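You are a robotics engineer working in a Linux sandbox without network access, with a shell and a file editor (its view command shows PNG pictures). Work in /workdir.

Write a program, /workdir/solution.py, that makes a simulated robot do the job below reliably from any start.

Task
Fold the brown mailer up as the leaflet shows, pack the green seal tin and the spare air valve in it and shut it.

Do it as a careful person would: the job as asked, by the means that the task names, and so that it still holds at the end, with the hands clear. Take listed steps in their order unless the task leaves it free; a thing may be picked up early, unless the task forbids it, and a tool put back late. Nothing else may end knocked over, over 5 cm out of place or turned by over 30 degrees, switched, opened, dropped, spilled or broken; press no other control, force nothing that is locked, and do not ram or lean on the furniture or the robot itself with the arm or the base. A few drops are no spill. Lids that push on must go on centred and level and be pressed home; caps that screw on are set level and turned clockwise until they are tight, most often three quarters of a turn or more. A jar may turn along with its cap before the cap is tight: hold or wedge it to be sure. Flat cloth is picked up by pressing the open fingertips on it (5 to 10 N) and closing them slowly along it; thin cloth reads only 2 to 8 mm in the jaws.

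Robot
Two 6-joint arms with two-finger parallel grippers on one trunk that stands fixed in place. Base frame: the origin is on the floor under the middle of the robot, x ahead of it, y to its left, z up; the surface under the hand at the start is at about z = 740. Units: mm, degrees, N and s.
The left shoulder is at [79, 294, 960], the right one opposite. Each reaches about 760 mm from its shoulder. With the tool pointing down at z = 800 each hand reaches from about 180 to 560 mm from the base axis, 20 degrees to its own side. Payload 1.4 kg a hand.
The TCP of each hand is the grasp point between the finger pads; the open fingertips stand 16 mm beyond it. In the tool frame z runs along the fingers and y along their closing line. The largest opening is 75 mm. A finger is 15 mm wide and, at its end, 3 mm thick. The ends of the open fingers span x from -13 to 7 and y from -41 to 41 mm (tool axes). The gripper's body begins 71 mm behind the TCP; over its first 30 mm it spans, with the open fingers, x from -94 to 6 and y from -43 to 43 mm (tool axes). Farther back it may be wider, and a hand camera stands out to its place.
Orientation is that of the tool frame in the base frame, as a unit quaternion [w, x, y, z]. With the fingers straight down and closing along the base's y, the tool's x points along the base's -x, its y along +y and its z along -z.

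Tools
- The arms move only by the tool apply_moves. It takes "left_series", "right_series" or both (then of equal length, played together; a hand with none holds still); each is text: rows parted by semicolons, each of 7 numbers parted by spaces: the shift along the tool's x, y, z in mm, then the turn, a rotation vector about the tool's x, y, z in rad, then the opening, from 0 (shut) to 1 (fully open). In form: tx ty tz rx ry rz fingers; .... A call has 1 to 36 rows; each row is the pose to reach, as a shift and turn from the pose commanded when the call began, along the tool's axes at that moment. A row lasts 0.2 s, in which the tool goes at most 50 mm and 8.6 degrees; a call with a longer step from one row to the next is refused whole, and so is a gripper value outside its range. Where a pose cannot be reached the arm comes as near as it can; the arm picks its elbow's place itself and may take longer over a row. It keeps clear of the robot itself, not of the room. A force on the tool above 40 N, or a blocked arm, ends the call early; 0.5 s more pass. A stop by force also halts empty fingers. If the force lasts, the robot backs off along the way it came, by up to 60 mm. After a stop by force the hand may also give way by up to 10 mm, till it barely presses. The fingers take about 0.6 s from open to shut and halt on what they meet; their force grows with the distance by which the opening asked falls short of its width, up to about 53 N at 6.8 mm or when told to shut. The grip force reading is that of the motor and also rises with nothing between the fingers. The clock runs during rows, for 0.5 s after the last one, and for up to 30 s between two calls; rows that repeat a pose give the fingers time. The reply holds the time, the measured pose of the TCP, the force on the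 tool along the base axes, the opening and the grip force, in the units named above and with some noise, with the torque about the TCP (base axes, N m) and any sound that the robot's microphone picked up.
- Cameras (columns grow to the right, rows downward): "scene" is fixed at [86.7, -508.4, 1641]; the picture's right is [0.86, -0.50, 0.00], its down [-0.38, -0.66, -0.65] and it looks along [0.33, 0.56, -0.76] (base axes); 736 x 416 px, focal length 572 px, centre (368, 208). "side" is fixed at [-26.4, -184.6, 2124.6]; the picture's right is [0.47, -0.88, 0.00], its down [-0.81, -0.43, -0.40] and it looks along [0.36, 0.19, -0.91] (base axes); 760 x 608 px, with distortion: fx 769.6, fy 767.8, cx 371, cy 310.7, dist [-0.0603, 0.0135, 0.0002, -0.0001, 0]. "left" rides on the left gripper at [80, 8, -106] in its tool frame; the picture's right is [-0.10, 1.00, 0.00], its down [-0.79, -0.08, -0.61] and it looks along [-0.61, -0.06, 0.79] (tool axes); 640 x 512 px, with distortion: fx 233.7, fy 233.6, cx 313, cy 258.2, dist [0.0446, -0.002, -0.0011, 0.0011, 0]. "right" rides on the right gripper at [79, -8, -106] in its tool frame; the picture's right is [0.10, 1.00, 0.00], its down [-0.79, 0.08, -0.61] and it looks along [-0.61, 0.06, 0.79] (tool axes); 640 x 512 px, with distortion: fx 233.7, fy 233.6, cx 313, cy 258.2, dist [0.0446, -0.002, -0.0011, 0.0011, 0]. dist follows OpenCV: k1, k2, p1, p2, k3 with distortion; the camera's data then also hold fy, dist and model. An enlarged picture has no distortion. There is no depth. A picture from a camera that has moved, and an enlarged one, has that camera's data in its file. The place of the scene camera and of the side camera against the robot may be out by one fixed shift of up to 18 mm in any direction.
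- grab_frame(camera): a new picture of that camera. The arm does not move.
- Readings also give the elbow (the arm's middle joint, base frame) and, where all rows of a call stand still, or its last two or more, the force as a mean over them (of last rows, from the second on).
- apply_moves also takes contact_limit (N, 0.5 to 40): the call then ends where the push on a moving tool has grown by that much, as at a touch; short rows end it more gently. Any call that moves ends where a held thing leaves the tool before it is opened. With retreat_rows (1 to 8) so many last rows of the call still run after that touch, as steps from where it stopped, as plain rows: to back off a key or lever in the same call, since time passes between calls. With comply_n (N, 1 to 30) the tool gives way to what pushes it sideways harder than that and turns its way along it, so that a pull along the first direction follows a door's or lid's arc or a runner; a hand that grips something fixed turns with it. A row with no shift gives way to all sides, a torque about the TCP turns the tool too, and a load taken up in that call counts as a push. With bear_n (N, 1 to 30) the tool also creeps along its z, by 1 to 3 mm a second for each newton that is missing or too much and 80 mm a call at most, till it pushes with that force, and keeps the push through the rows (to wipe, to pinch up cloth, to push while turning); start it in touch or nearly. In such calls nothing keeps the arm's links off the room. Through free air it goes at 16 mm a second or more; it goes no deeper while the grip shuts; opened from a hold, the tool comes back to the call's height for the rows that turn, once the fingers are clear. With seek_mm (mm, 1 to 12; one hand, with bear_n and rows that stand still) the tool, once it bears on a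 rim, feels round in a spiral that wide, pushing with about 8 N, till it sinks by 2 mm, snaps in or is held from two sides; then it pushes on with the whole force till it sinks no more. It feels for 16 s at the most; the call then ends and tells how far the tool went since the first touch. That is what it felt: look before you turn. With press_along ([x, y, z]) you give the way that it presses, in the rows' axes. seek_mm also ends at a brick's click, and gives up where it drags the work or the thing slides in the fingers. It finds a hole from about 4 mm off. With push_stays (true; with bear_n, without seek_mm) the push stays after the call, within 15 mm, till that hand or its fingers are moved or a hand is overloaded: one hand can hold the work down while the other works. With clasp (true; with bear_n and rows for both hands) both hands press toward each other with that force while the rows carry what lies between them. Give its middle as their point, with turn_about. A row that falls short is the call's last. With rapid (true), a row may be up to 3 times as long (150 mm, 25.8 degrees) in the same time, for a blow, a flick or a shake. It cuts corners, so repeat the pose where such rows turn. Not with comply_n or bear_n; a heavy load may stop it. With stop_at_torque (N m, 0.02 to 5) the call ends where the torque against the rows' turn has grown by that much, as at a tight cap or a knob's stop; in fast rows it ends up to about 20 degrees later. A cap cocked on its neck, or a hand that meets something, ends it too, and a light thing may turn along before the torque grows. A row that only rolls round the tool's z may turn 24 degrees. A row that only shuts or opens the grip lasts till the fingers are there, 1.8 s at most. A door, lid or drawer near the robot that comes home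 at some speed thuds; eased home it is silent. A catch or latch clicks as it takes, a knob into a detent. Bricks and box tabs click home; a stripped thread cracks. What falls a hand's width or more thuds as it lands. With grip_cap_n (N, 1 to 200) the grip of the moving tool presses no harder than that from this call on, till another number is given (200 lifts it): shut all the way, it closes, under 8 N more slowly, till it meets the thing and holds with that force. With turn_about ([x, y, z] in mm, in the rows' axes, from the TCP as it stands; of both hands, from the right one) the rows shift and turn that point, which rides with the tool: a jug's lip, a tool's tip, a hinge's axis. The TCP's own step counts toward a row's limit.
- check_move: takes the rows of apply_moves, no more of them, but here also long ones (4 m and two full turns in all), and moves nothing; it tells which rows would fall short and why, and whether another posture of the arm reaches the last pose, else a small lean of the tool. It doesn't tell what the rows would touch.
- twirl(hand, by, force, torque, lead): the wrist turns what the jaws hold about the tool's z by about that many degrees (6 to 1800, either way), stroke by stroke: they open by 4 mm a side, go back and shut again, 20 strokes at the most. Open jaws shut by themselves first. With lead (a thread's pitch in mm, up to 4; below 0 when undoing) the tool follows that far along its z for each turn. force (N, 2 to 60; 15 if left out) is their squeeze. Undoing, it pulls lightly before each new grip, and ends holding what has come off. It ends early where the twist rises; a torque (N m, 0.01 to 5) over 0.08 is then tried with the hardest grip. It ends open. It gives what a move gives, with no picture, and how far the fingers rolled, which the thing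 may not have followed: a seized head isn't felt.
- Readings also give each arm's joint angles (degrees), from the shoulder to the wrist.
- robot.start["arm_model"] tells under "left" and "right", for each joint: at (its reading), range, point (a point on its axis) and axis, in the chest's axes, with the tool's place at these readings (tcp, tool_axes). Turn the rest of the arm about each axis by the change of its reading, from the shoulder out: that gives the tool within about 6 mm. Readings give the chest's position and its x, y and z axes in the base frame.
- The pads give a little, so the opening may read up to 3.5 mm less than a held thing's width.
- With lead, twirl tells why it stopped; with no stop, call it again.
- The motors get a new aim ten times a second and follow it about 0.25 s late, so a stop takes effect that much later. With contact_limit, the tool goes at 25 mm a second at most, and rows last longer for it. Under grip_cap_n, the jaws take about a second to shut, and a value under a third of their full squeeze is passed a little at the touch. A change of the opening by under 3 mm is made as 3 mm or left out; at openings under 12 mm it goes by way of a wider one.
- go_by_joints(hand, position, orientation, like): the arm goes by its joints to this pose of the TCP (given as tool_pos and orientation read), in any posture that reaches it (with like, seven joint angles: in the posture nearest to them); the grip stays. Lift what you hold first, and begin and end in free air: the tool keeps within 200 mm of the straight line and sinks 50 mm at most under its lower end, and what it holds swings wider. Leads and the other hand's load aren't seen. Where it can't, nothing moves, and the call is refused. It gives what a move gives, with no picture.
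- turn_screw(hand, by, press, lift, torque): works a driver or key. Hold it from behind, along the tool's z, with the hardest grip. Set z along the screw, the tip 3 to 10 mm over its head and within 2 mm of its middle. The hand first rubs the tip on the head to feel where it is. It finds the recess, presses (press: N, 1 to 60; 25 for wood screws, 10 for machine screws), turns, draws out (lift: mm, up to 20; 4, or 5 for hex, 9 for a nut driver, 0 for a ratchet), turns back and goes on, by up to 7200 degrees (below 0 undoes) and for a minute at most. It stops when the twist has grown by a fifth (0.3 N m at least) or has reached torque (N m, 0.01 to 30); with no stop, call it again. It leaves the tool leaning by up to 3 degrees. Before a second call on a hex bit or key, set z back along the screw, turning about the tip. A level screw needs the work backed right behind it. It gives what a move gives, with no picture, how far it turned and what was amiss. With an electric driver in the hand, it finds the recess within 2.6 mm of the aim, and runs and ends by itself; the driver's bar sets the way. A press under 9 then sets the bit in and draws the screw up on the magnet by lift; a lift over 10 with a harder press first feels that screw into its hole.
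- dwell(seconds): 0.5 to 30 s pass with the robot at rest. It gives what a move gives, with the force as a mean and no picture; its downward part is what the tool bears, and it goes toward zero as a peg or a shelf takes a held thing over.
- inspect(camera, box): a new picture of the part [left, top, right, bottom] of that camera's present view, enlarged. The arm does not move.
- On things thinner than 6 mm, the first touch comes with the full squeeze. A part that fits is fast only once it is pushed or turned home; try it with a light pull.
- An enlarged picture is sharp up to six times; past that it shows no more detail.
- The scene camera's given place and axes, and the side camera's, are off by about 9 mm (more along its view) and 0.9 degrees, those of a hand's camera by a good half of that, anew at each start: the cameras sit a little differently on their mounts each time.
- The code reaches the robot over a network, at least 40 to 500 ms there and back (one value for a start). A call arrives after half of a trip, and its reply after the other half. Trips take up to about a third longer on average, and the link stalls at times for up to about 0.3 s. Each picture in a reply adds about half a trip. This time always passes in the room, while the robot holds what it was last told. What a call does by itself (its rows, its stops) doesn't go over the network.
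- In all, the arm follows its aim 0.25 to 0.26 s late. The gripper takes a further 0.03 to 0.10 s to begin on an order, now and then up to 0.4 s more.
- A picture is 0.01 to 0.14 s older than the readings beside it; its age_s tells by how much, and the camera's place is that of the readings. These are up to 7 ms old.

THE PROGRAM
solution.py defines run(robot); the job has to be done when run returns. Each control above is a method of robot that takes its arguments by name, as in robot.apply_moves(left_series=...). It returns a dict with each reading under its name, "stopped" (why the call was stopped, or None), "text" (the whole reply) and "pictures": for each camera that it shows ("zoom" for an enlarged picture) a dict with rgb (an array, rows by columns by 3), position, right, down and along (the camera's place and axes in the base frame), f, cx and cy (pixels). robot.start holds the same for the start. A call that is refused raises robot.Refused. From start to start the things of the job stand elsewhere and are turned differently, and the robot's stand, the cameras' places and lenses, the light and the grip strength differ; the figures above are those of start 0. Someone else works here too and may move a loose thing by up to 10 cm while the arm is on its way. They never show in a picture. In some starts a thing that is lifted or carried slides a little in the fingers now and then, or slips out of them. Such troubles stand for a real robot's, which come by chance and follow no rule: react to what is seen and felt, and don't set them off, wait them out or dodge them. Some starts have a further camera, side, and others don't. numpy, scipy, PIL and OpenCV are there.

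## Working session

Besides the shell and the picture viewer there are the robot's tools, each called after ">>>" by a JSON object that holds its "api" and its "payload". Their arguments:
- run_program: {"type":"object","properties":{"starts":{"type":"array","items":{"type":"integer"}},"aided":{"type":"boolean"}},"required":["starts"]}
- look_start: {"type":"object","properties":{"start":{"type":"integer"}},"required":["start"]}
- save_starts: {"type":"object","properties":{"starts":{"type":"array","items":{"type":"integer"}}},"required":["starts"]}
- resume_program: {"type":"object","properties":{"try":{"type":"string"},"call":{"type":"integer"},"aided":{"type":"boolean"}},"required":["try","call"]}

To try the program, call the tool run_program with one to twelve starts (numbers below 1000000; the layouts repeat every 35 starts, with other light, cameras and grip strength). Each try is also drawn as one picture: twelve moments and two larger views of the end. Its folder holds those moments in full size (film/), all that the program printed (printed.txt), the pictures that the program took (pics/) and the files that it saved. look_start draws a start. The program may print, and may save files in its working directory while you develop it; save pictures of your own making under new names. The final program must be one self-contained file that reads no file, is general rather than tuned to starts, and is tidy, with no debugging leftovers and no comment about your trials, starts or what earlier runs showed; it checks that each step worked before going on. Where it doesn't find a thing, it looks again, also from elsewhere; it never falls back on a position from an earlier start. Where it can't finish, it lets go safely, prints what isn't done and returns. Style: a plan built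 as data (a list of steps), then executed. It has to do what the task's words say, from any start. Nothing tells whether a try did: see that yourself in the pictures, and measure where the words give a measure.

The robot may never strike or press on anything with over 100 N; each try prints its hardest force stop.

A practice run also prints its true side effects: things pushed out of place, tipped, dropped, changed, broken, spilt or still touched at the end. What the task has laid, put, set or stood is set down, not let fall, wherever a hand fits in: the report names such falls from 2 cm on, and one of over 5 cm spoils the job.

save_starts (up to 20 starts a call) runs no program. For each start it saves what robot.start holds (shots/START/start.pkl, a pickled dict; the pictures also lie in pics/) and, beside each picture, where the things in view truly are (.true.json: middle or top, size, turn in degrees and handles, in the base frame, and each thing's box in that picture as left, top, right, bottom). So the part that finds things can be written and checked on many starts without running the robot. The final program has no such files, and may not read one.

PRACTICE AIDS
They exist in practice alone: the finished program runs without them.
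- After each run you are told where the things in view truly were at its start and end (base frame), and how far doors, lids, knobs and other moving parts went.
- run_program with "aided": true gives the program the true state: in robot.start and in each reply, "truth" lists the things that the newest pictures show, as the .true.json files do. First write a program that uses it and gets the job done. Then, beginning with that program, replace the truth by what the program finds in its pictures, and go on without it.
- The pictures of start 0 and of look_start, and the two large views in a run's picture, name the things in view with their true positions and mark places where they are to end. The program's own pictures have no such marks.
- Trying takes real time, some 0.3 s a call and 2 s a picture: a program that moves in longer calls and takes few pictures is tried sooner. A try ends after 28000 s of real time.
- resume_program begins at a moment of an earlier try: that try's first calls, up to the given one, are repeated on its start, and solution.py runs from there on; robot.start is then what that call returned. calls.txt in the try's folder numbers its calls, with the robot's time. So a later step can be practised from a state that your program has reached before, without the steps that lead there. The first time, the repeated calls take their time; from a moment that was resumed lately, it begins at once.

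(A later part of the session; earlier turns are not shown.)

```bash
cd /workdir; cat lib/a_math.py lib/b_arm.py
```

```text
import cv2
import numpy as np
from scipy.ndimage import map_coordinates
from scipy.spatial.transform import Rotation

HANDS = ("left", "right")
TABLE = 740.0
UP = np.array([0.0, 0.0, 1.0])


# ---------------------------------------------------------------- geometry

def vec(*values):
    return np.array(values, float)


def cos(degrees):
    return np.cos(np.radians(degrees))


def sin(degrees):
    return np.sin(np.radians(degrees))


def unit(v):
    return v / np.maximum(np.linalg.norm(v, axis=-1, keepdims=True), 1e-9)


def wrap(degrees):
    return (degrees + 180.0) % 360.0 - 180.0


def turn(rotvec):
    return cv2.Rodrigues(np.asarray(rotvec, float))[0]


def about(axis, degrees):
    return turn(np.asarray(axis, float) * np.radians(degrees))


def rotvec(matrix):
    return Rotation.from_matrix(matrix).as_rotvec()


def frame(z, x):
    """Axes with the given z, and x as near to the given one as may be."""
    z, x = unit(vec(*z)), vec(*x)
    x = unit(x - z * (x @ z))
    return np.c_[x, np.cross(z, x), z]


# ---------------------------------------------------------------- the arms

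UPPER_ARM, FOREARM, WRIST_LINK, SHOULDER_OFFSET, ELBOW_BEND = 264.0, 252.2, 74.1, 20.0, 13.8
WRIST_IN_TOOL = vec(-44, 0, -166.2)
TIP = vec(-1, 0, 16)
JOINT_LOW, JOINT_HIGH = vec(-140, -80, 20, -86, -84, -115), vec(140, 116, 170, 86, 84, 115)
FRICTION_LAG = vec(0.0, 0.35, 0.35, 0.75, 0.65, 0.7)
STIFFNESS = vec(300, 200, 200, 17, 17, 12)
# Joint offsets (degrees), give of shoulder, elbow and wrist under weight, tool offset (mm).
CALIBRATION_SPREAD = vec(1, 1.5, 1.5, 2.5, 2.5, 3, 0.3, 0.6, 0.8, 1.5, 1.5, 1.5)


class Arm:
    """Kinematics of one arm, with what is known of its errors. Joint angles are in degrees."""

    def __init__(self, hand):
        self.hand = hand
        self.shoulder = vec(60, 300 if hand == "left" else -300, 960)
        self.calibration = np.zeros(len(CALIBRATION_SPREAD))
        self.mount = np.zeros(6)
        self.command = None
        self.aim = None
        self.of = TIP
        self.push = np.zeros(3)
        self.opening = 1.0
        self.lead = np.zeros(6)
        self.trim = np.zeros(6)

    def solve(self, p, R):
        w = p + R @ WRIST_IN_TOOL - self.shoulder
        yaw = np.degrees(np.arctan2(w[1], w[0]))
        out, across, z = vec(cos(yaw), sin(yaw), 0), vec(-sin(yaw), cos(yaw), 0), R[:, 2]
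        lean = np.degrees(np.arctan2(z @ out, z[2])) % 360
        side = np.degrees(np.arcsin(np.clip(z @ across, -1, 1)))
        r, h = w @ out - SHOULDER_OFFSET - WRIST_LINK * sin(lean), w[2] - WRIST_LINK * cos(lean)
        bend = (r * r + h * h - UPPER_ARM ** 2 - FOREARM ** 2) / (2 * UPPER_ARM * FOREARM)
        elbow = np.degrees(np.arccos(np.clip(bend, -1, 1)))
        lift = np.degrees(np.arctan2(r, h) - np.arctan2(FOREARM * sin(elbow), UPPER_ARM + FOREARM * cos(elbow)))
        x = out * cos(lean) - UP * sin(lean)
        roll = np.degrees(np.arctan2(R[:, 0] @ np.cross(z, x), R[:, 0] @ x))
        return vec(yaw, lift, elbow + ELBOW_BEND, lean - lift - elbow - ELBOW_BEND, side, roll)

    def chain(self, q):
        """The places of shoulder, elbow, forearm's end and wrist, and the tool's axes."""
        out, across = vec(cos(q[0]), sin(q[0]), 0), vec(-sin(q[0]), cos(q[0]), 0)
        points, lean = [self.shoulder + SHOULDER_OFFSET * out], q[1] + q[2] + q[3]
        for length, angle in ((UPPER_ARM, q[1]), (FOREARM, q[1] + q[2] - ELBOW_BEND), (WRIST_LINK, lean)):
            points.append(points[-1] + length * (out * sin(angle) + UP * cos(angle)))
        z = (out * sin(lean) + UP * cos(lean)) * cos(q[4]) + across * sin(q[4])
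        x = out * cos(lean) - UP * sin(lean)
        x = x * cos(q[5]) + np.cross(z, x) * sin(q[5])
        return np.array(points), np.c_[x, np.cross(z, x), z]

    def forward(self, q):
        points, R = self.chain(q)
        return points[3] - R @ WRIST_IN_TOOL, R

    def error(self, q, calibration):
        points, R = self.chain(q)
        reach = (np.r_[points, [points[3] + 56 * R[:, 2]]] @ vec(cos(q[0]), sin(q[0]), 0)) / 100
        load = [sum(mass * (reach[at] - reach[joint]) for at, mass in ((1, 1.0), (2, 0.8), (4, 1.0)) if at > joint)
                for joint in range(3)]
        return calibration[:6] + np.r_[0, calibration[6:9] * (load - vec(10, 4, 0)), 0, 0]

    def true_pose(self, q, calibration=None):
        """Where the tool really is when the motors read q."""
        calibration = self.calibration if calibration is None else calibration
        p, R = self.forward(q + self.error(q, calibration))
        return p + R @ calibration[9:], R

    def motors(self, p, R):
        """The motor readings at which the tool really is at this pose."""
        q = self.solve(p - R @ self.calibration[9:], R)
        return q - self.error(q - self.calibration[:6], self.calibration)

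    def strain(self, q, push, of):
        """How far the soft joints must be sent beyond q for a point of the tool to push with this force."""
        if not push.any():
            return np.zeros(6)
        tips = np.array([p + R @ of for p, R in map(self.forward, [q, *(q + 0.1 * np.eye(6))])])
        torque = (tips[1:] - tips[0]) @ push / 1000 / np.radians(0.1)
        return np.degrees(torque / STIFFNESS)

    def slack(self, p, R):
        """Degrees left to the nearest joint limit."""
        q = self.motors(p, R)
        return min((q - JOINT_LOW).min(), (JOINT_HIGH - q).min())


class Pose:
    """A tool pose in the base frame, the fingers' opening in mm (None keeps it) and the fingertip's push in N."""

    def __init__(self, point, axes, gap=None, of=TIP, push=(0, 0, 0)):
        self.p, self.R, self.gap, self.of, self.push = point - axes @ of, axes, gap, of, vec(*push)

    def at(self, of):
        return self.p + self.R @ of

    @property
    def tip(self):
        return self.at(self.of)

    def moved(self, shift=(0, 0, 0), gap=None, push=(0, 0, 0)):
        return Pose(self.tip + shift, self.R, self.gap if gap is None else gap, self.of, push)


class Body:
    """Moves both arms through true poses and keeps their readings."""

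    def __init__(self, robot):
        self.robot = robot
        self.arms = {hand: Arm(hand) for hand in HANDS}
        self.reply = robot.start
        for hand, arm in self.arms.items():
            arm.opening = self.gap(hand) / 75
            self.resync(hand)

    def reading(self, hand):
        w, x, y, z = self.reply[hand + "_orientation"]
        return vec(*self.reply[hand + "_tool_pos"]), Rotation.from_quat([x, y, z, w]).as_matrix()

    def joints(self, hand):
        return self.arms[hand].solve(*self.reading(hand))

    def pose(self, hand):
        arm = self.arms[hand]
        p, R = arm.true_pose(self.joints(hand))
        return Pose(p + R @ arm.of, R, of=arm.of)

    def aimed(self, hand):
        arm = self.arms[hand]
        p, R = arm.true_pose(arm.aim)
        return Pose(p + R @ arm.of, R, of=arm.of, push=arm.push)

    def lag(self, hand):
        """How far the fingertip stands from where it was sent."""
        return self.pose(hand).tip - self.aimed(hand).tip

    def gap(self, hand):
        return self.reply[hand + "_finger_gap"]

    def resync(self, hand):
        arm = self.arms[hand]
        arm.command, arm.aim = self.reading(hand), self.joints(hand)
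        arm.lead, arm.push = np.zeros(6), np.zeros(3)

    def jump(self, hand, pose):
        """Goes to a pose in free air by the joints, which also fixes the commanded pose."""
        arm = self.arms[hand]
        q = arm.motors(pose.p, pose.R)
        p, R = arm.forward(q)
        x, y, z, w = Rotation.from_matrix(R).as_quat()
        self.reply = self.robot.go_by_joints(hand=hand, position=[float(v) for v in p],
                                             orientation=[float(v) for v in (w, x, y, z)])
        arm.command, arm.aim, arm.lead, arm.push = (p, R), q, np.zeros(6), np.zeros(3)

    def rows(self, paths, step, swing):
        """Cuts the paths into rows of joint angles and openings, played together."""
        now = {hand: (self.aimed(hand), self.arms[hand].opening) for hand in paths}
        rows = {hand: [] for hand in paths}
        for i in range(max(map(len, paths.values()))):
            legs, count = {}, 1
            for hand, path in paths.items():
                (a, opening), b, arm = now[hand], path[min(i, len(path) - 1)], self.arms[hand]
                qa, qb = arm.motors(a.p, a.R), arm.motors(b.p, b.R)
                turned = rotvec(a.R.T @ b.R)
                way, angle = np.linalg.norm(b.tip - a.at(b.of)), np.degrees(np.linalg.norm(turned))
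                if swing:
                    stations = [arm.forward(qa + f * (qb - qa)) for f in np.linspace(0, 1, 7)]
                    way = 6 * max(np.linalg.norm(v[0] - u[0]) for u, v in zip(stations, stations[1:]))
                    angle = 6 * np.degrees(max(np.linalg.norm(rotvec(u[1].T @ v[1])) for u, v in zip(stations, stations[1:])))
                change = np.linalg.norm(b.push - a.push)
                count = max(count, int(np.ceil(max(way / step, angle / 6.5, change / (4 + step / 4)))))
                now[hand] = b, opening if b.gap is None else b.gap / 75
                legs[hand] = a, b, qa, qb, turned, opening
            for hand, (a, b, qa, qb, turned, opening) in legs.items():
                for f in np.arange(1, count + 1) / count:
                    at = Pose(a.at(b.of) + f * (b.tip - a.at(b.of)), a.R @ turn(f * turned), of=b.of)
                    q = qa + f * (qb - qa) if swing else self.arms[hand].motors(at.p, at.R)
                    rows[hand].append((q, opening + f * (now[hand][1] - opening), a.push + f * (b.push - a.push), b.of))
        return rows

    def move(self, paths, step=25, swing=False, hold=0, **options):
        """Leads the fingertips along straight lines (or, with swing, by the joints). False when stopped."""
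        paths = {hand: path if isinstance(path, list) else [path] for hand, path in paths.items()}
        rows = {hand: row + row[-1:] * hold for hand, row in self.rows(paths, step, swing).items()}
        sent = {}
        for hand, row in rows.items():
            arm, sent[hand] = self.arms[hand], []
            before, lead = arm.aim, arm.lead
            for q, opening, push, arm.of in row:
                lead = np.clip(lead + 3 * (q - before), -FRICTION_LAG, FRICTION_LAG)
                sent[hand].append((arm.forward(q + lead + arm.trim + arm.strain(q, push, arm.of)), opening, q, lead, push))
                before = q
        return self.play(sent, options)

    def play(self, sent, options):
        while any(sent.values()):
            count = min(36, *map(len, sent.values()))
            for hand, row in sent.items():
                R0 = self.arms[hand].command[1]
                count = min([count] + [i for i in range(1, count) if np.trace(R0.T @ row[i][0][1]) < -0.6])
            series = {}
            for hand, row in sent.items():
                p0, R0 = self.arms[hand].command
                lines, last = [], (p0, R0)
                for (p, R), opening, *_ in row[:count]:
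                    shift, turned = p - last[0], rotvec(last[1].T @ R)
                    part = min(1, 49 / (np.linalg.norm(shift) + 1e-9), 0.148 / (np.linalg.norm(turned) + 1e-9))
                    last = last[0] + part * shift, last[1] @ turn(part * turned)
                    numbers = *(R0.T @ (last[0] - p0)), *rotvec(R0.T @ last[1]), np.clip(opening, 0, 1)
                    lines.append(" ".join(f"{v:.5f}" for v in numbers))
                series[hand + "_series"] = "; ".join(lines)
                arm = self.arms[hand]
                arm.command, (_, arm.opening, arm.aim, arm.lead, arm.push) = last, row[count - 1]
                sent[hand] = row[count:]
            self.reply = self.robot.apply_moves(**series, **options)
            if self.reply["stopped"]:
                for hand in sent:
                    self.resync(hand)
                return False
        return True

    def settle(self, *hands, within=1.0):
        """Trims the commands till the free fingertips stand where they were sent."""
        for _ in range(4):
            off = [hand for hand in hands if np.linalg.norm(self.lag(hand)) > within]
            if not off:
                return
            for hand in off:
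                arm = self.arms[hand]
                arm.trim = np.clip(arm.trim + 0.9 * (arm.aim - self.joints(hand)), -3, 3)
            self.move({hand: self.aimed(hand) for hand in off})
```

```bash
cd /workdir; cat src/common.py; cat src/x19.py; cat lib/dev.py; cat mk.py
```

```text
HAND={1:'right',-1:'left'}
class Job:
    def __init__(j,robot):
        j.spy,j.body,j.eyes,j.m=begin(robot)
    def ck(j,name): checkpoint(name,j.spy,body=j.body,eyes=j.eyes,mailer=j.m)
    def st(j,tag,s,*names):
        h=HAND[s]; j.eyes.look(h); j.spy.grab_frame(camera=HAND[-s])
        print(tag,j.m.local(j.body.pose(h).tip),np.round(j.body.reply[h+'_wrist_force']),j.body.gap(h),j.spy.angles(*[n if n in ('front','back','lid','flap') else h+' '+n for n in names]),j.spy.where()[:-1])
    def pose(j,s,point,along,back,gap=None,edge=None,push=(0,0,0)):
        k=vec(s,1,1); m=j.m; R=m.axes@frame(k*along,k*back); of=TIP
        if edge is not None: of=TIP+vec(0,np.sign(R[:,1]@m.axes@(k*edge))*((gap or 0)/2+3),0)
        return Pose(m.point(*(k*point)),R,gap,of,m.axes@(k*push))
    def grip(j,s,e=88,r=33,gap=None,f=0,x=20,b=44,lift=0):
        up=vec(0,-cos(e),sin(e))
        return j.pose(s,vec(x,-51.5,1.5+lift)+r*up,-up*cos(b)-vec(sin(b),0,0),(1,0,0),gap,push=(0,0,-f))
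    def park(j,s): return Pose(vec(330,-s*330,900),DOWNW(),0)
    def take(j,s,e=84):
        b,h=j.body,HAND[s]
        b.move({h:j.grip(s,e,r=100,gap=50)},step=35,swing=True); b.move({h:j.grip(s,e,gap=50)},step=15); b.settle(h)
        b.move({h:j.grip(s,e,gap=0)},hold=2); b.move({h:j.grip(s,90,f=9)},step=10); j.attach(s); j.m.angles['front']=90
    def leave(j,s,e=84):
        b,h,m=j.body,HAND[s],j.m; j.follow(); p=b.pose(h); c=m.point(0,-51.5,1.5); T=about(m.axes[:,0],90-e)
        p=Pose(c+T@(p.tip-c),T@p.R); m.angles['front']=e
        b.move({h:p},step=10); b.move({h:p.moved(gap=36)},hold=1); b.move({h:[p.moved(T@UP*60),j.pose(s,(200,-100,130),(-.3,0,-1),(1,-1,0),0)]},step=25)
    def carry(j,s,goal,lift=35):
        b,h,m=j.body,HAND[s],j.m; j.follow(); held=b.pose(h); p,R=m.local(held.tip),m.axes.T@held.R; a=m.place.copy(); goal=vec(*goal); p[2]=34
        def at(f,lift):
            m.place=a+f*(goal-a); return Pose(m.point(*p)+lift*UP,m.axes@R)
        b.move({h:[at(0,lift)]+[at(f,lift) for f in (.25,.5,.75,1)]+[at(1,8),at(1,0).moved(push=(0,0,-9))]},step=20); j.follow()
    def lean(j,s,p,lx,ly,cam,gap=0,edge=None,push=(0,0,0),tilt=0):
        T=about((-1,0,0),tilt); c=vec(0,51.5,1.5)
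        return j.pose(s,c+T@(vec(*p)-c),T@vec(-np.tan(np.radians(lx)),np.tan(np.radians(ly)),-1),T@vec(cos(cam),sin(cam),0),gap,edge,push)
    def ears(j,s):
        b,h,m=j.body,HAND[s],j.m
        def ear(end,a,r=37,z=36,f=0,cam=0):
            ly=np.interp(a,[0,90],[12,0]) if end<0 else (np.interp(a,[0,60],[10,25]) if cam<0 else np.interp(a,[20,90],[38,21]))
            out=8
            p=vec(90+r*cos(a)+out*sin(a),end*(51.5-r*sin(a)+out*cos(a)),z)
            return j.lean(s,p,48,ly,cam,push=f*vec(-sin(a),-end*cos(a),0))
        j.follow(); b.move({h:ear(-1,-25,z=90)},step=35,swing=True)
        b.move({h:[ear(-1,-25)]+[ear(-1,a,f=2) for a in range(0,141,20)]},step=12); m.angles[h+' front ear']=140; j.st('fe',s,'front ear','front')
        j.spy.dwell(seconds=4); m.angles[h+' front ear']=83
        b.move({h:[ear(-1,a) for a in (120,90,55)]+[ear(-1,55,r=70,z=70)]},step=20); j.st('fe rest',s,'front ear','front','back')
        j.follow(); hook=lambda x,y: j.lean(s,(x,y,22),48,10,-90); y=92
        b.move({h:[hook(185,20),hook(170,y),hook(112,y)]},step=20); j.st('behind',s,'back ear','back')
        b.move({h:[ear(1,a,r=22+6*sin(a),z=22+10*sin(a),f=3.5,cam=-95) for a in range(0,91,18)]},step=12); j.st('be1',s,'back ear','back','front ear'); j.follow()
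        b.move({h:[j.lean(s,(165,15,40),48,30,-95),j.lean(s,(150,48,30),48,38,5)]+[ear(1,a,r=31,z=28,f=2.5,cam=8) for a in range(25,146,20)]},step=12); m.angles[h+' back ear']=140; j.st('be',s,'back ear','back','front ear')
        j.spy.dwell(seconds=3); m.angles[h+' back ear']=m.angles['back']=83
        b.move({h:[ear(1,120,z=28,cam=12),ear(1,90,z=28,cam=12),j.lean(s,(150,10,60),48,25,10),j.pose(s,(200,-60,120),(-.3,0,-1),(1,-1,0),0)]},step=20); j.st('be rest',s,'back ear','back','front ear')
    def attach(j,s):
        held=j.body.pose(HAND[s]); m=j.m; c=m.local(held.tip); c[1]=-51.5; y=m.axes.T@held.R[:,1]
        m.held=HAND[s],c[0],np.degrees(np.arctan2(y[1],y[0]))
    def follow(j):
        m=j.m; h,x,yaw=m.held; p=j.body.pose(h); y=p.R[:,1]; m.place[2]=wrap(np.degrees(np.arctan2(y[1],y[0]))-yaw)
        up=np.cross(m.axes[:,0],y); up*=np.sign(up[2]); foot=p.tip-up*(p.tip[2]-TABLE-1.5)/up[2]
        m.place[:2]=(foot-m.axes@vec(x,-51.5,0))[:2]
    def I(j,s,x,z,l,g=0,push=(0,0,0),ly=30,Y=-16):
        p=j.lean(s,(x,Y,z),l,ly,-90,g,push=push); y=p.R[:,1]*np.sign(p.R[:,1]@j.m.axes[:,0]*s)
        return Pose(p.tip+y*g/2,p.R,p.gap,TIP,p.push)
    def roll(j,s,a,l,g,f=3,r=33):
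        c=vec(np.interp(a,[0,180],[93.3,86.6]),np.interp(a,[0,90,180],[63,66,63])); n=vec(cos(a),sin(a)); p=c+r*vec(-sin(a),cos(a))+2.5*n
        return j.I(s,*p,l,g,(-f*n[0],0,-f*n[1]))
    def raise_side(j,s,tilt=80):
        b,h,o,m=j.body,HAND[s],HAND[-s],j.m; j.follow(); held=b.aimed(o)
        I=lambda *a,**k: j.I(s,*a,**k); roll=lambda *a: j.roll(s,*a)
        up=lambda a,l,g,f=1.5,r=92: I(93.3+r*cos(a)+4*sin(a),1.5+r*sin(a)-4*cos(a),l,g,push=(-f*sin(a),0,f*cos(a)))
        def tilted(e):
            c=m.point(0,-51.5,1.5); T=about(m.axes[:,0],90-e); return Pose(c+T@(held.tip-c),T@held.R,push=held.push)
        b.move({h:I(250,70,52),o:held.moved((0,0,45))},step=30,swing=True)
        b.move({h:[I(240,14,52),I(183,13,52)]},step=12)
        b.move({h:up(15,52,0,1),o:tilted(tilt)},step=8); j.st('down',s,*N)
        b.move({h:[up(30,52,0),up(50,52,10),up(70,50,25),up(88,48,40)]},step=10); m.angles[h+' outer']=90; j.st('raised',s,*N); b.move({o:held},step=3); j.follow()
        b.move({h:[roll(20,46,40),roll(45,42,42),roll(70,32,44),roll(95,24,44)]},step=7); m.angles[h+' top']=90; j.st('flat',s,*N); j.follow()
    def eargrip(j,s,w,e,gap=None,out=0,f=0,d=25,hh=32):
        T=about((1,0,0),w-90)@about(UP,90-e); c=vec(90,51.5,1.5); along=vec(0,sin(48),-cos(48))
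        return j.pose(s,c+T@(vec(0,-d,hh)-out*along),T@along,T@vec(0,-1,0),gap,push=(0,0,-f))
    def finish_side(j,s):
        b,h,m=j.body,HAND[s],j.m; I=lambda *a,**k: j.I(s,*a,**k); roll=lambda *a: j.roll(s,*a)
        def go(p,**k):
            for _ in range(3):
                ok=b.move({h:p},**k); t=[l for l in b.reply.get('text','').split('\n') if 'sound' in l.lower() or 'click' in l or 'heard' in l]
                if t: print('   ',t)
                if ok: break
        go([roll(112,20,42),roll(135,14,35,2)],step=5); j.st(135,s,*N)
        go([roll(160,6,22,1)],step=4); j.st(160,s,*N)
        go([I(88,30,0,0,(0,0,-2))],step=4,hold=3); m.angles.update({h+' inner':90}); j.st('shut',s,*N)
        go([I(72,30,0,36)],hold=2); j.st('open',s,*N)
N=('outer','top','inner','back','back ear','front ear','front')
def run(robot):
    j=Job(robot); b,m,spy=j.body,j.m,j.spy
    if DRY:
        m.angles.update(back=60,front=88); b.jump('right',j.grip(1,x=42,b=24,r=35))
    j.attach(1); j.carry(1,(440,-70,-90),30); true_place(spy,j.eyes,m); j.attach(1)
    j.ears(-1); j.carry(1,(440,-35,-90),20)
    j.leave(1,80); true_place(spy,j.eyes,m); j.take(-1,80); true_place(spy,j.eyes,m,'right'); j.attach(-1)
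    j.ears(1); m.angles['back']=68; j.ck('ears'); j.raise_side(1); j.ck('flat')
    j.leave(-1,88); true_place(spy,j.eyes,m); j.st('free',-1,*N); w=spy.now('back') or 68; e=78
    b.move({'left':j.eargrip(-1,w,e,40,out=80)},step=35,swing=True); b.move({'left':j.eargrip(-1,w,e,40)},step=12); b.settle('left'); j.st('around',-1,*N)
    b.move({'left':j.eargrip(-1,w,e,0)},hold=3); j.ck('ear')
    b.move({'left':[j.eargrip(-1,w,e,f=5),j.eargrip(-1,92,88,f=8)]},step=3); m.angles['back']=90; j.st('erect',1,*N)
    j.finish_side(1); j.ck('locked')
# ---------------------------------------------------------------- development only
import pickle, base64
np.set_printoptions(precision=1, suppress=True, linewidth=200)
TN = {'front wall': 'front', 'back wall': 'back', 'tuck flap': 'flap'}
def short(n):
    n = n.replace('brown mailer ', '')
    return TN.get(n, n.replace(' wall top', ' top').replace(' lid wing', ' wing').replace(' wall', ''))
def abbr(n): return ''.join(w[0] for w in n.split()).upper() if ' ' in n else n
class Spy:
    """wraps the robot: counts calls, keeps the truth, says when rows fall short"""
    def __init__(s, robot, calls=0):
        s.r = robot; s.start = robot.start; s.Refused = robot.Refused; s.truth = {}; s.fresh = set(); s.calls = calls; s.clock = 0; s.check = False; s.keep(robot.start); s.log = []
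    def keep(s, r):
        if r.get('truth'): s.fresh = {short(t['name']) for t in r['truth']}
        for t in r.get('truth', []): s.truth[short(t['name'])] = t
        s.clock = r.get('clock', s.clock)
        return r
    def __getattr__(s, name):
        def call(**kw):
            s.calls += 1
            r = s.keep(getattr(s.r, name)(**kw))
            if r.get('stopped'): print('   STOP', s.calls, r['stopped'][:110])
            if name == 'apply_moves' and 'short' in r['text']: print('   SHORT', s.calls, [l for l in r['text'].split('\n') if 'short' in l][0][:200])
            return r
        return call
    def angles(s, *names):
        return ' '.join(f"{abbr(n)}={s.truth[n]['now']:.0f}" + ('' if n in s.fresh else '?') for n in names if n in s.truth)
    def now(s, n): return s.truth[n]['now']
    def where(s):
        t = s.truth['brown mailer']; return f"{t['centre']} {t['yaw']}"
_rows = Body.rows
def rows_checked(self, paths, step, swing):
    rows = _rows(self, paths, step, swing)
    for h, row in rows.items():
        Q = np.array([q for q, *_ in row]); sl = np.minimum(Q - JOINT_LOW, JOINT_HIGH - Q)
        if sl.min() < 0: print('   LIMIT', h, 'joint', sl.min(0).argmin() + 1, Q[sl.min(1).argmin()])
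    return rows
Body.rows = rows_checked
def checkpoint(name, spy, **things):
    body = things['body']; body.robot = None; reply = body.reply; body.reply = {k: v for k, v in reply.items() if k != 'pictures'}
    import copy
    state = {k: flat(v) for k, v in things.items()}
    pickle.dump((spy.calls, state), open(f'ck_{name}.pkl', 'wb')); body.robot = spy
    print('CHECKPOINT', name, 'call', spy.calls)
def flat(o):
    if isinstance(o, (Body, Arm, Eyes, Mailer, Pose)): return ('obj', type(o).__name__, {k: flat(v) for k, v in o.__dict__.items() if k not in ('robot', 'body', 'eyes')})
    if isinstance(o, dict): return {k: flat(v) for k, v in o.items()}
    return o
def unflat(o):
    if isinstance(o, tuple) and len(o) == 3 and isinstance(o[0], str) and o[0] == 'obj':
        c = globals()[o[1]]; x = c.__new__(c); x.__dict__.update({k: unflat(v) for k, v in o[2].items()}); return x
    if isinstance(o, dict): return {k: unflat(v) for k, v in o.items()}
    return o
def restore(robot):
    calls, state = pickle.loads(base64.b64decode(STATE)); state = unflat(state); spy = Spy(robot, calls)
    for a in state['body'].arms.values(): a.__dict__.setdefault('of', TIP)
    state['body'].robot = spy; state['eyes'].body = state['body']
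    return spy, state['body'], state['eyes'], state['mailer']
def DOWNW(yaw=0, tilt_y=0, tilt_x=0):
    """tool pointing down, leaning toward +y / +x by so many degrees, camera turned by yaw from -x"""
    return about((1, 0, 0), tilt_y) @ about((0, 1, 0), -tilt_x) @ about(UP, yaw) @ np.diag([-1., 1, -1])
def dev_calibrate(robot):
    spy = Spy(robot); body = Body(spy); eyes = Eyes(body)
    t = spy.truth['brown mailer']; mailer = Mailer(*t['centre'][:2], t['yaw']); c = mailer.point(0, 0, 0)
    park = lambda s: Pose(vec(320, s * 330, 880), DOWNW(), 75)
    body.jump('left', park(1)); body.jump('right', park(-1))
    for h, s in (('right', -1), ('left', 1)):
        L = [(0, 20, 110, 0, 0, 0), (0, 40, 50, -45, 0, 0), (-20, 40, 50, 0, 35, 0), (0, 20, 50, 90, 30, 0), (0, 40, 50, 60, 0, 0), (20, 40, 50, 0, -5, 35), (-60, 70, 50, 20, -15, -5)]
        for i, (x, y, z, yaw, ty, tx) in enumerate(L):
            body.move({h: Pose(vec(min(c[0], 410) + x, s * max(y + s * c[1], y - 20), TABLE + z), DOWNW(-s * yaw, -s * ty, tx), 75)}, step=40, swing=True, hold=1)
            v = eyes.look(h)
            if i == 0 and not eyes.find_mount(h, v): print('no mount')
            if not eyes.sight_blank(h, v, mailer): print('no fit', h, i)
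        body.move({h: [body.aimed(h).moved((0, 0, 50)), park(s).moved(gap=0)]}, step=40, swing=True)
    print('miss', eyes.miss.std(0), 'mailer', mailer.place, spy.where())
    checkpoint('cal', spy, body=body, eyes=eyes, mailer=mailer)
    return spy, body, eyes, mailer
def begin(robot):
    return restore(robot) if STATE else dev_calibrate(robot)
DRY = False
def true_place(spy, eyes, m, h='left'):
    if DRY: return
    eyes.look(h); t = spy.truth['brown mailer']; old = m.place; m.place = vec(*t['centre'][:2], t['yaw'])
    print('   place', m.place, 'was', old, '' if 'brown mailer' in spy.fresh else 'STALE')
import sys,base64,glob
src=''.join(open(f).read() for f in sorted(glob.glob('/workdir/lib/[a-z]_*.py')))+open('/workdir/lib/dev.py').read()
if len(sys.argv)>2: src+='STATE=%r\n'%base64.b64encode(open(sys.argv[2],'rb').read())
else: src+='STATE=None\n'
open('/workdir/solution.py','w').write(src+open('/workdir/src/common.py').read()+open(sys.argv[1]).read())
```

```bash
cd /workdir; cat lib/c_view.py lib/d_mailer.py lib/e_eyes.py
```

```text
# ---------------------------------------------------------------- pictures

MOUNT_SPREAD = vec(5, 5, 5, 0.5, 0.5, 0.5)
FINGER_DEPTH = vec(1.7, 0, -2.9, 0, 0, 0)
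FINGER_SLANT = vec((-10.8, 10.9), (-14.6, 6.9), (-20.1, -0.1), (-25.8, -9.1), (-32.3, -19.1), (-38.2, -28.1), (-43.1, -35.1))
FINGER_BACK = vec((2.4, 11.9), (3.6, 4.9), (5.0, -3.1), (6.4, -11.1), (9.5, -19.1), (13.7, -29.1), (17.8, -39.1), (21.5, -48.1))


class View:
    """A picture with its camera's lens and place."""

    def __init__(self, picture):
        self.rgb = cv2.GaussianBlur(np.asarray(picture["rgb"], np.float32), (0, 0), 0.6)
        self.focal = vec(picture["f"], picture.get("fy", picture["f"]))
        self.centre = vec(picture["cx"], picture["cy"])
        self.dist = vec(*picture.get("dist", (0, 0, 0, 0, 0)))
        self.p = vec(*picture["position"])
        u, _, v = np.linalg.svd(np.c_[picture["right"], picture["down"], picture["along"]])
        self.R = u @ v

    def project(self, points, place=None):
        p, R = place or (self.p, self.R)
        local = (points - p) @ R
        depth = np.maximum(local[..., 2], 1e-3)
        x, y = np.clip(local[..., 0] / depth, -2.5, 2.5), np.clip(local[..., 1] / depth, -2.5, 2.5)
        k1, k2, p1, p2, k3 = self.dist
        r2 = x * x + y * y
        k = 1 + r2 * (k1 + r2 * (k2 + r2 * k3))
        bent = x * k + 2 * p1 * x * y + p2 * (r2 + 2 * x * x), y * k + p1 * (r2 + 2 * y * y) + 2 * p2 * x * y
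        return np.stack(bent, -1) * self.focal + self.centre

    def sample(self, image, uv):
        return map_coordinates(image, [uv[..., 1], uv[..., 0]], order=1, cval=np.nan)

    def normals(self, points, tangents, place=None):
        uv = self.project(points, place)
        along = unit(self.project(points + tangents, place) - uv)
        return uv, np.c_[-along[:, 1], along[:, 0]]


def peaks(scores, offsets, least):
    """For each row, the offset of its best score to a part of a step, and whether it counts."""
    scores = np.nan_to_num(scores)
    best = scores.argmax(1)
    at, rows = np.clip(best, 1, scores.shape[1] - 2), np.arange(len(best))
    a, b, c = scores[rows, at - 1], scores[rows, at], scores[rows, at + 1]
    part = np.clip(0.5 * (a - c) / np.minimum(a - 2 * b + c, -1e-6), -0.5, 0.5)
    return offsets[at] + part * (offsets[1] - offsets[0]), (b > least) & (at == best)


def refine(residuals, x, mean, information, scale, rounds=3):
    """Robust Gauss-Newton steps under a Gaussian prior; gives the estimate and its information."""
    for _ in range(rounds):
        r = residuals(x)
        J = np.array([(residuals(x + 0.01 * e) - r) / 0.01 for e in np.eye(len(x))]).T
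        weight = 1 / (scale ** 2 + r ** 2)
        H = J.T @ (J * weight[:, None]) + information
        x = x - np.linalg.solve(H, J.T @ (weight * r) + information @ (x - mean))
    return x, H


def displaced(place, change):
    p, R = place
    return p + change[:3], turn(np.radians(change[3:6])) @ R


def finger_outline(gap):
    points, tangents = [], []
    for side in (-1, 1):
        slant = np.c_[FINGER_SLANT[:, 0], np.full(len(FINGER_SLANT), side * gap / 2), FINGER_SLANT[:, 1]]
        back = np.c_[np.full(len(FINGER_BACK), 7.0), side * (gap / 2 + FINGER_BACK[:, 0]), FINGER_BACK[:, 1]]
        for line, sense in ((slant, side), (back, -side)):
            for a, b in zip(line, line[1:]):
                points += [a + f * (b - a) for f in (0.125, 0.375, 0.625, 0.875)]
                tangents += [sense * unit(b - a)] * 4
        points += [vec(7, side * (gap / 2 + y), 14.7) for y in (1.2, 1.4, 1.6, 1.8)]
        tangents += [vec(0, -1, 0)] * 4
    return np.array(points), np.array(tangents)


def fit_mount(view, nominal, gap):
    """How the hand camera really sits, from the outline of the open fingers; None if they aren't clear."""
    points, tangents = finger_outline(gap)
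    light, mount = view.rgb.max(2), np.zeros(6)
    for reach in (22, 12, 6, 3, 2):
        uv, normals = view.normals(points, tangents, displaced(nominal, mount))
        offsets = np.arange(-reach - 3, reach + 3.1, 0.5)
        line = view.sample(light, uv[:, None] + normals[:, None] * offsets[:, None])
        dark_inside = line[:, 2:-10] < np.minimum(100, 0.7 * line[:, 10:-2])
        shift, found = peaks((line[:, 7:-5] - line[:, 5:-7]) * dark_inside, offsets[6:-6], 12)
        seen = uv + normals * shift[:, None]

        def residuals(x):
            return ((view.project(points, displaced(nominal, x)) - seen) * normals).sum(1)[found]

        mount, _ = refine(residuals, mount, 0, np.diag(MOUNT_SPREAD ** -2.0), reach / 5)
    return mount + FINGER_DEPTH if found.sum() > 85 and np.median(abs(residuals(mount))) < 0.35 else None


# ---------------------------------------------------------------- the mailer
# Its frame: origin on the table under the middle of the base, x to its right, y toward the lid.

BOARD = 3.0


def blank_panels():
    """Name -> (parent, point on the crease, axis of folding up, outline in the flat blank, creased sides)."""
    def both(half):
        return half + [(-x, y) for x, y in half[::-1]]

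    panels = {
        "base": (None, (0, 0), (1, 0), both([(93.3, -51.5), (93.3, 51.5)]), {0, 1, 2, 3}),
        "front": ("base", (0, -51.5), (-1, 0), both([(10.7, -112.8), (91, -112.8), (91, -51.5)]), {1, 2, 3, 5}),
        "back": ("base", (0, 51.5), (1, 0), both([(91, 51.5), (91, 113.4)]), {0, 1, 2, 3}),
        "lid": ("back", (0, 112.5), (1, 0), both([(83, 112.5), (83, 213.6)]), {0, 1, 2, 3}),
        "flap": ("lid", (0, 212), (1, 0), both([(77.8, 212), (77.8, 249), (75.3, 258.6), (67.8, 265.8), (58, 268.4)]), {9}),
    }
    ear = [(90, 55.2), (134.5, 55.2), (138, 58.7), (138, 95.2), (113.6, 109.3), (90, 110.8)]
    wing = [(82, 116.5), (91.5, 117.6), (101, 120.7), (110, 127.4), (121, 139.3), (134.6, 158.8), (134.6, 188.5), (82, 207.3)]
    for hand, s in (("left", -1), ("right", 1)):
        for name, parent, hinge, outline, creased in (
                ("front ear", "front", 90, [(x, -y) for x, y in ear], {5}),
                ("back ear", "back", 90, ear, {5}),
                ("wing", "lid", 82, wing, {7}),
                ("outer", "base", 93.3, [(93.3, -53.2), (155, -53.2), (155, 53.2), (93.3, 53.2)], {1, 3}),
                ("top", hand + " outer", 154.4, [(154.4, -48.8), (161.1, -48.8), (161.1, 48.8), (154.4, 48.8)], {0, 1, 2, 3}),
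                ("inner", hand + " top", 161.1, [(161.1, -48.6), (221, -46.1), (221, -11), (221, 11), (221, 46.1), (161.1, 48.6)], {2, 5})):
            panels[f"{hand} {name}"] = parent, (s * hinge, 0), (0, -s), [(s * x, y) for x, y in outline], creased
    return panels


PANELS = blank_panels()


def edge_samples(outline, creased, step=5.0):
    """Points along a panel's sides, with the direction that has the panel on its left, and which are cut."""
    corners = np.c_[np.array(outline, float), np.zeros(len(outline))]
    ahead = np.roll(corners, -1, 0)
    sense = np.sign(np.cross(corners, ahead)[:, 2].sum())
    rows = []
    for i, (a, b) in enumerate(zip(corners, ahead)):
        length = np.linalg.norm(b - a)
        if length >= 9:
            for f in np.linspace(3, length - 3, max(1, int(length / step))) / length:
                rows.append(np.r_[a + f * (b - a), sense * (b - a) / length, i not in creased])
    return np.array(rows)


EDGES = {name: edge_samples(panel[3], panel[4]) for name, panel in PANELS.items()}


class Mailer:
    """Where the mailer lies and how far each crease is folded."""

    def __init__(self, x, y, yaw):
        self.place = vec(x, y, yaw)
        self.angles = dict.fromkeys(PANELS, 0.0)

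    @property
    def axes(self):
        return about(UP, self.place[2])

    def point(self, x, y, z):
        return vec(*self.place[:2], TABLE) + self.axes @ vec(x, y, z)

    def local(self, point):
        return (point - self.point(0, 0, 0)) @ self.axes

    def pose(self, point, along, back, gap=None, of=TIP, push=(0, 0, 0)):
        """A tool pose from the fingertip's place, the fingers' direction and the camera's side."""
        return Pose(self.point(*point), self.axes @ frame(along, back), gap, of, self.axes @ push)

    def frames(self):
        """For each panel, the turn and shift that take the flat blank's middle plane to its place."""
        frames = {None: (self.axes, self.point(0, 0, BOARD / 2))}
        for name, (parent, hinge, axis, _, _) in PANELS.items():
            (R, p), hinge, fold = frames[parent], vec(*hinge, 0), about((*axis, 0), self.angles[name])
            frames[name] = R @ fold, p + R @ (hinge - fold @ hinge)
        return frames


def blank_outline(mailer):
    """Points and tangents of the flat blank's upper edge, but for the narrow slits."""
    rows = np.concatenate([edges[edges[:, 6] > 0] for edges in EDGES.values()])
    rows = rows[~((abs(abs(rows[:, 1]) - 54.2) < 1.5) & (abs(rows[:, 0]) < 140))]
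    return mailer.point(0, 0, BOARD) + rows[:, :3] @ mailer.axes.T, rows[:, 3:6] @ mailer.axes.T


def fit_on_blank(view, place, mailer, reaches):
    """The camera's true place over the flat blank, as a change of the given one, with its information."""
    points, tangents = blank_outline(mailer)
    red, blue = view.rgb[..., 0], view.rgb[..., 2]
    warmth = (red - blue) / (red + blue + 20)
    change, prior = np.zeros(6), np.diag(vec(30, 30, 30, 10, 10, 10) ** -2.0)
    for reach in reaches:
        uv, normals = view.normals(points, tangents, displaced(place, change))
        offsets = np.arange(-reach - 4, reach + 4.1, 0.5)
        spots = uv[:, None] + normals[:, None] * offsets[:, None]
        light, tint = view.sample(red, spots), view.sample(warmth, spots)
        card_to_table = (tint[:, 2:-14] > 0.08) & (tint[:, 16:] < -0.04)
        shift, found = peaks((light[:, 7:-9] - light[:, 9:-7]) * card_to_table, offsets[8:-8], 8)
        seen = uv + normals * shift[:, None]
        if found.sum() < 40:
            return None

        def residuals(x):
            return ((view.project(points, displaced(place, x)) - seen) * normals).sum(1)[found]

        change, information = refine(residuals, change, 0, prior, reach / 6)
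    return (change, information) if np.median(abs(residuals(change))) < 0.45 else None


# ---------------------------------------------------------------- the hands' cameras

class Eyes:
    """Takes pictures with the hands' cameras and calibrates the arms on the flat blank."""

    def __init__(self, body):
        self.body = body
        self.nominal = {}
        self.sightings = []

    def look(self, hand):
        """A picture whose camera stands where the calibration puts it, and the motor angles."""
        view, arm = View(self.body.robot.grab_frame(camera=hand)["pictures"][hand]), self.body.arms[hand]
        if hand not in self.nominal:
            p, R = self.body.reading(hand)
            self.nominal[hand] = R.T @ (view.p - p), R.T @ view.R
        R = view.R @ self.nominal[hand][1].T
        view.q = arm.solve(view.p - R @ self.nominal[hand][0], R)
        view.p, view.R = self.camera(hand, view.q)
        return view

    def camera(self, hand, q, calibration=None):
        arm = self.body.arms[hand]
        p, R = arm.true_pose(q, calibration)
        offset, axes = displaced(self.nominal[hand], arm.mount)
        return p + R @ offset, R @ axes

    def find_mount(self, hand, view):
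        mount = fit_mount(view, self.nominal[hand], self.body.gap(hand))
        if mount is not None:
            self.body.arms[hand].mount = mount
            view.p, view.R = self.camera(hand, view.q)
        return mount is not None

    def sight_blank(self, hand, view, mailer):
        """Adds one picture of the flat blank to the calibration."""
        known = sum(sighting[0] == hand for sighting in self.sightings)
        fit = fit_on_blank(view, (view.p, view.R), mailer, (25, 14, 7, 4, 3) if known < 4 else (12, 6, 3, 3))
        if fit is None:
            return False
        p, R = displaced((view.p, view.R), fit[0])
        spread = np.linalg.inv(fit[1]) + np.diag(vec(0.5, 0.5, 0.5, 0.15, 0.15, 0.15) ** 2)
        weight = np.linalg.cholesky(np.linalg.inv(spread)).T
        self.sightings.append((hand, view.q, mailer.local(p), mailer.axes.T @ R, weight))
        self.calibrate(mailer)
        return True

    def calibrate(self, mailer):
        arms, count = self.body.arms, len(CALIBRATION_SPREAD)

        def residuals(x):
            blank, misses = Mailer(*x[2 * count:]), []
            for hand, q, place, axes, weight in self.sightings:
                p, R = self.camera(hand, q, x[count * HANDS.index(hand):][:count])
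                miss = np.r_[p - blank.point(*place), np.degrees(rotvec(R @ (blank.axes @ axes).T))]
                misses.append(weight @ miss)
            return np.concatenate(misses) / 3

        x = np.r_[arms["left"].calibration, arms["right"].calibration, mailer.place]
        spread = np.r_[CALIBRATION_SPREAD, CALIBRATION_SPREAD, 50, 50, 20]
        x, _ = refine(residuals, x, np.r_[np.zeros(2 * count), mailer.place], np.diag(spread ** -2.0) / 9, 1.0, 2)
        arms["left"].calibration, arms["right"].calibration, mailer.place = x[:count], x[count:2 * count], x[2 * count:]
        self.miss = residuals(x).reshape(-1, 6) * 3
```

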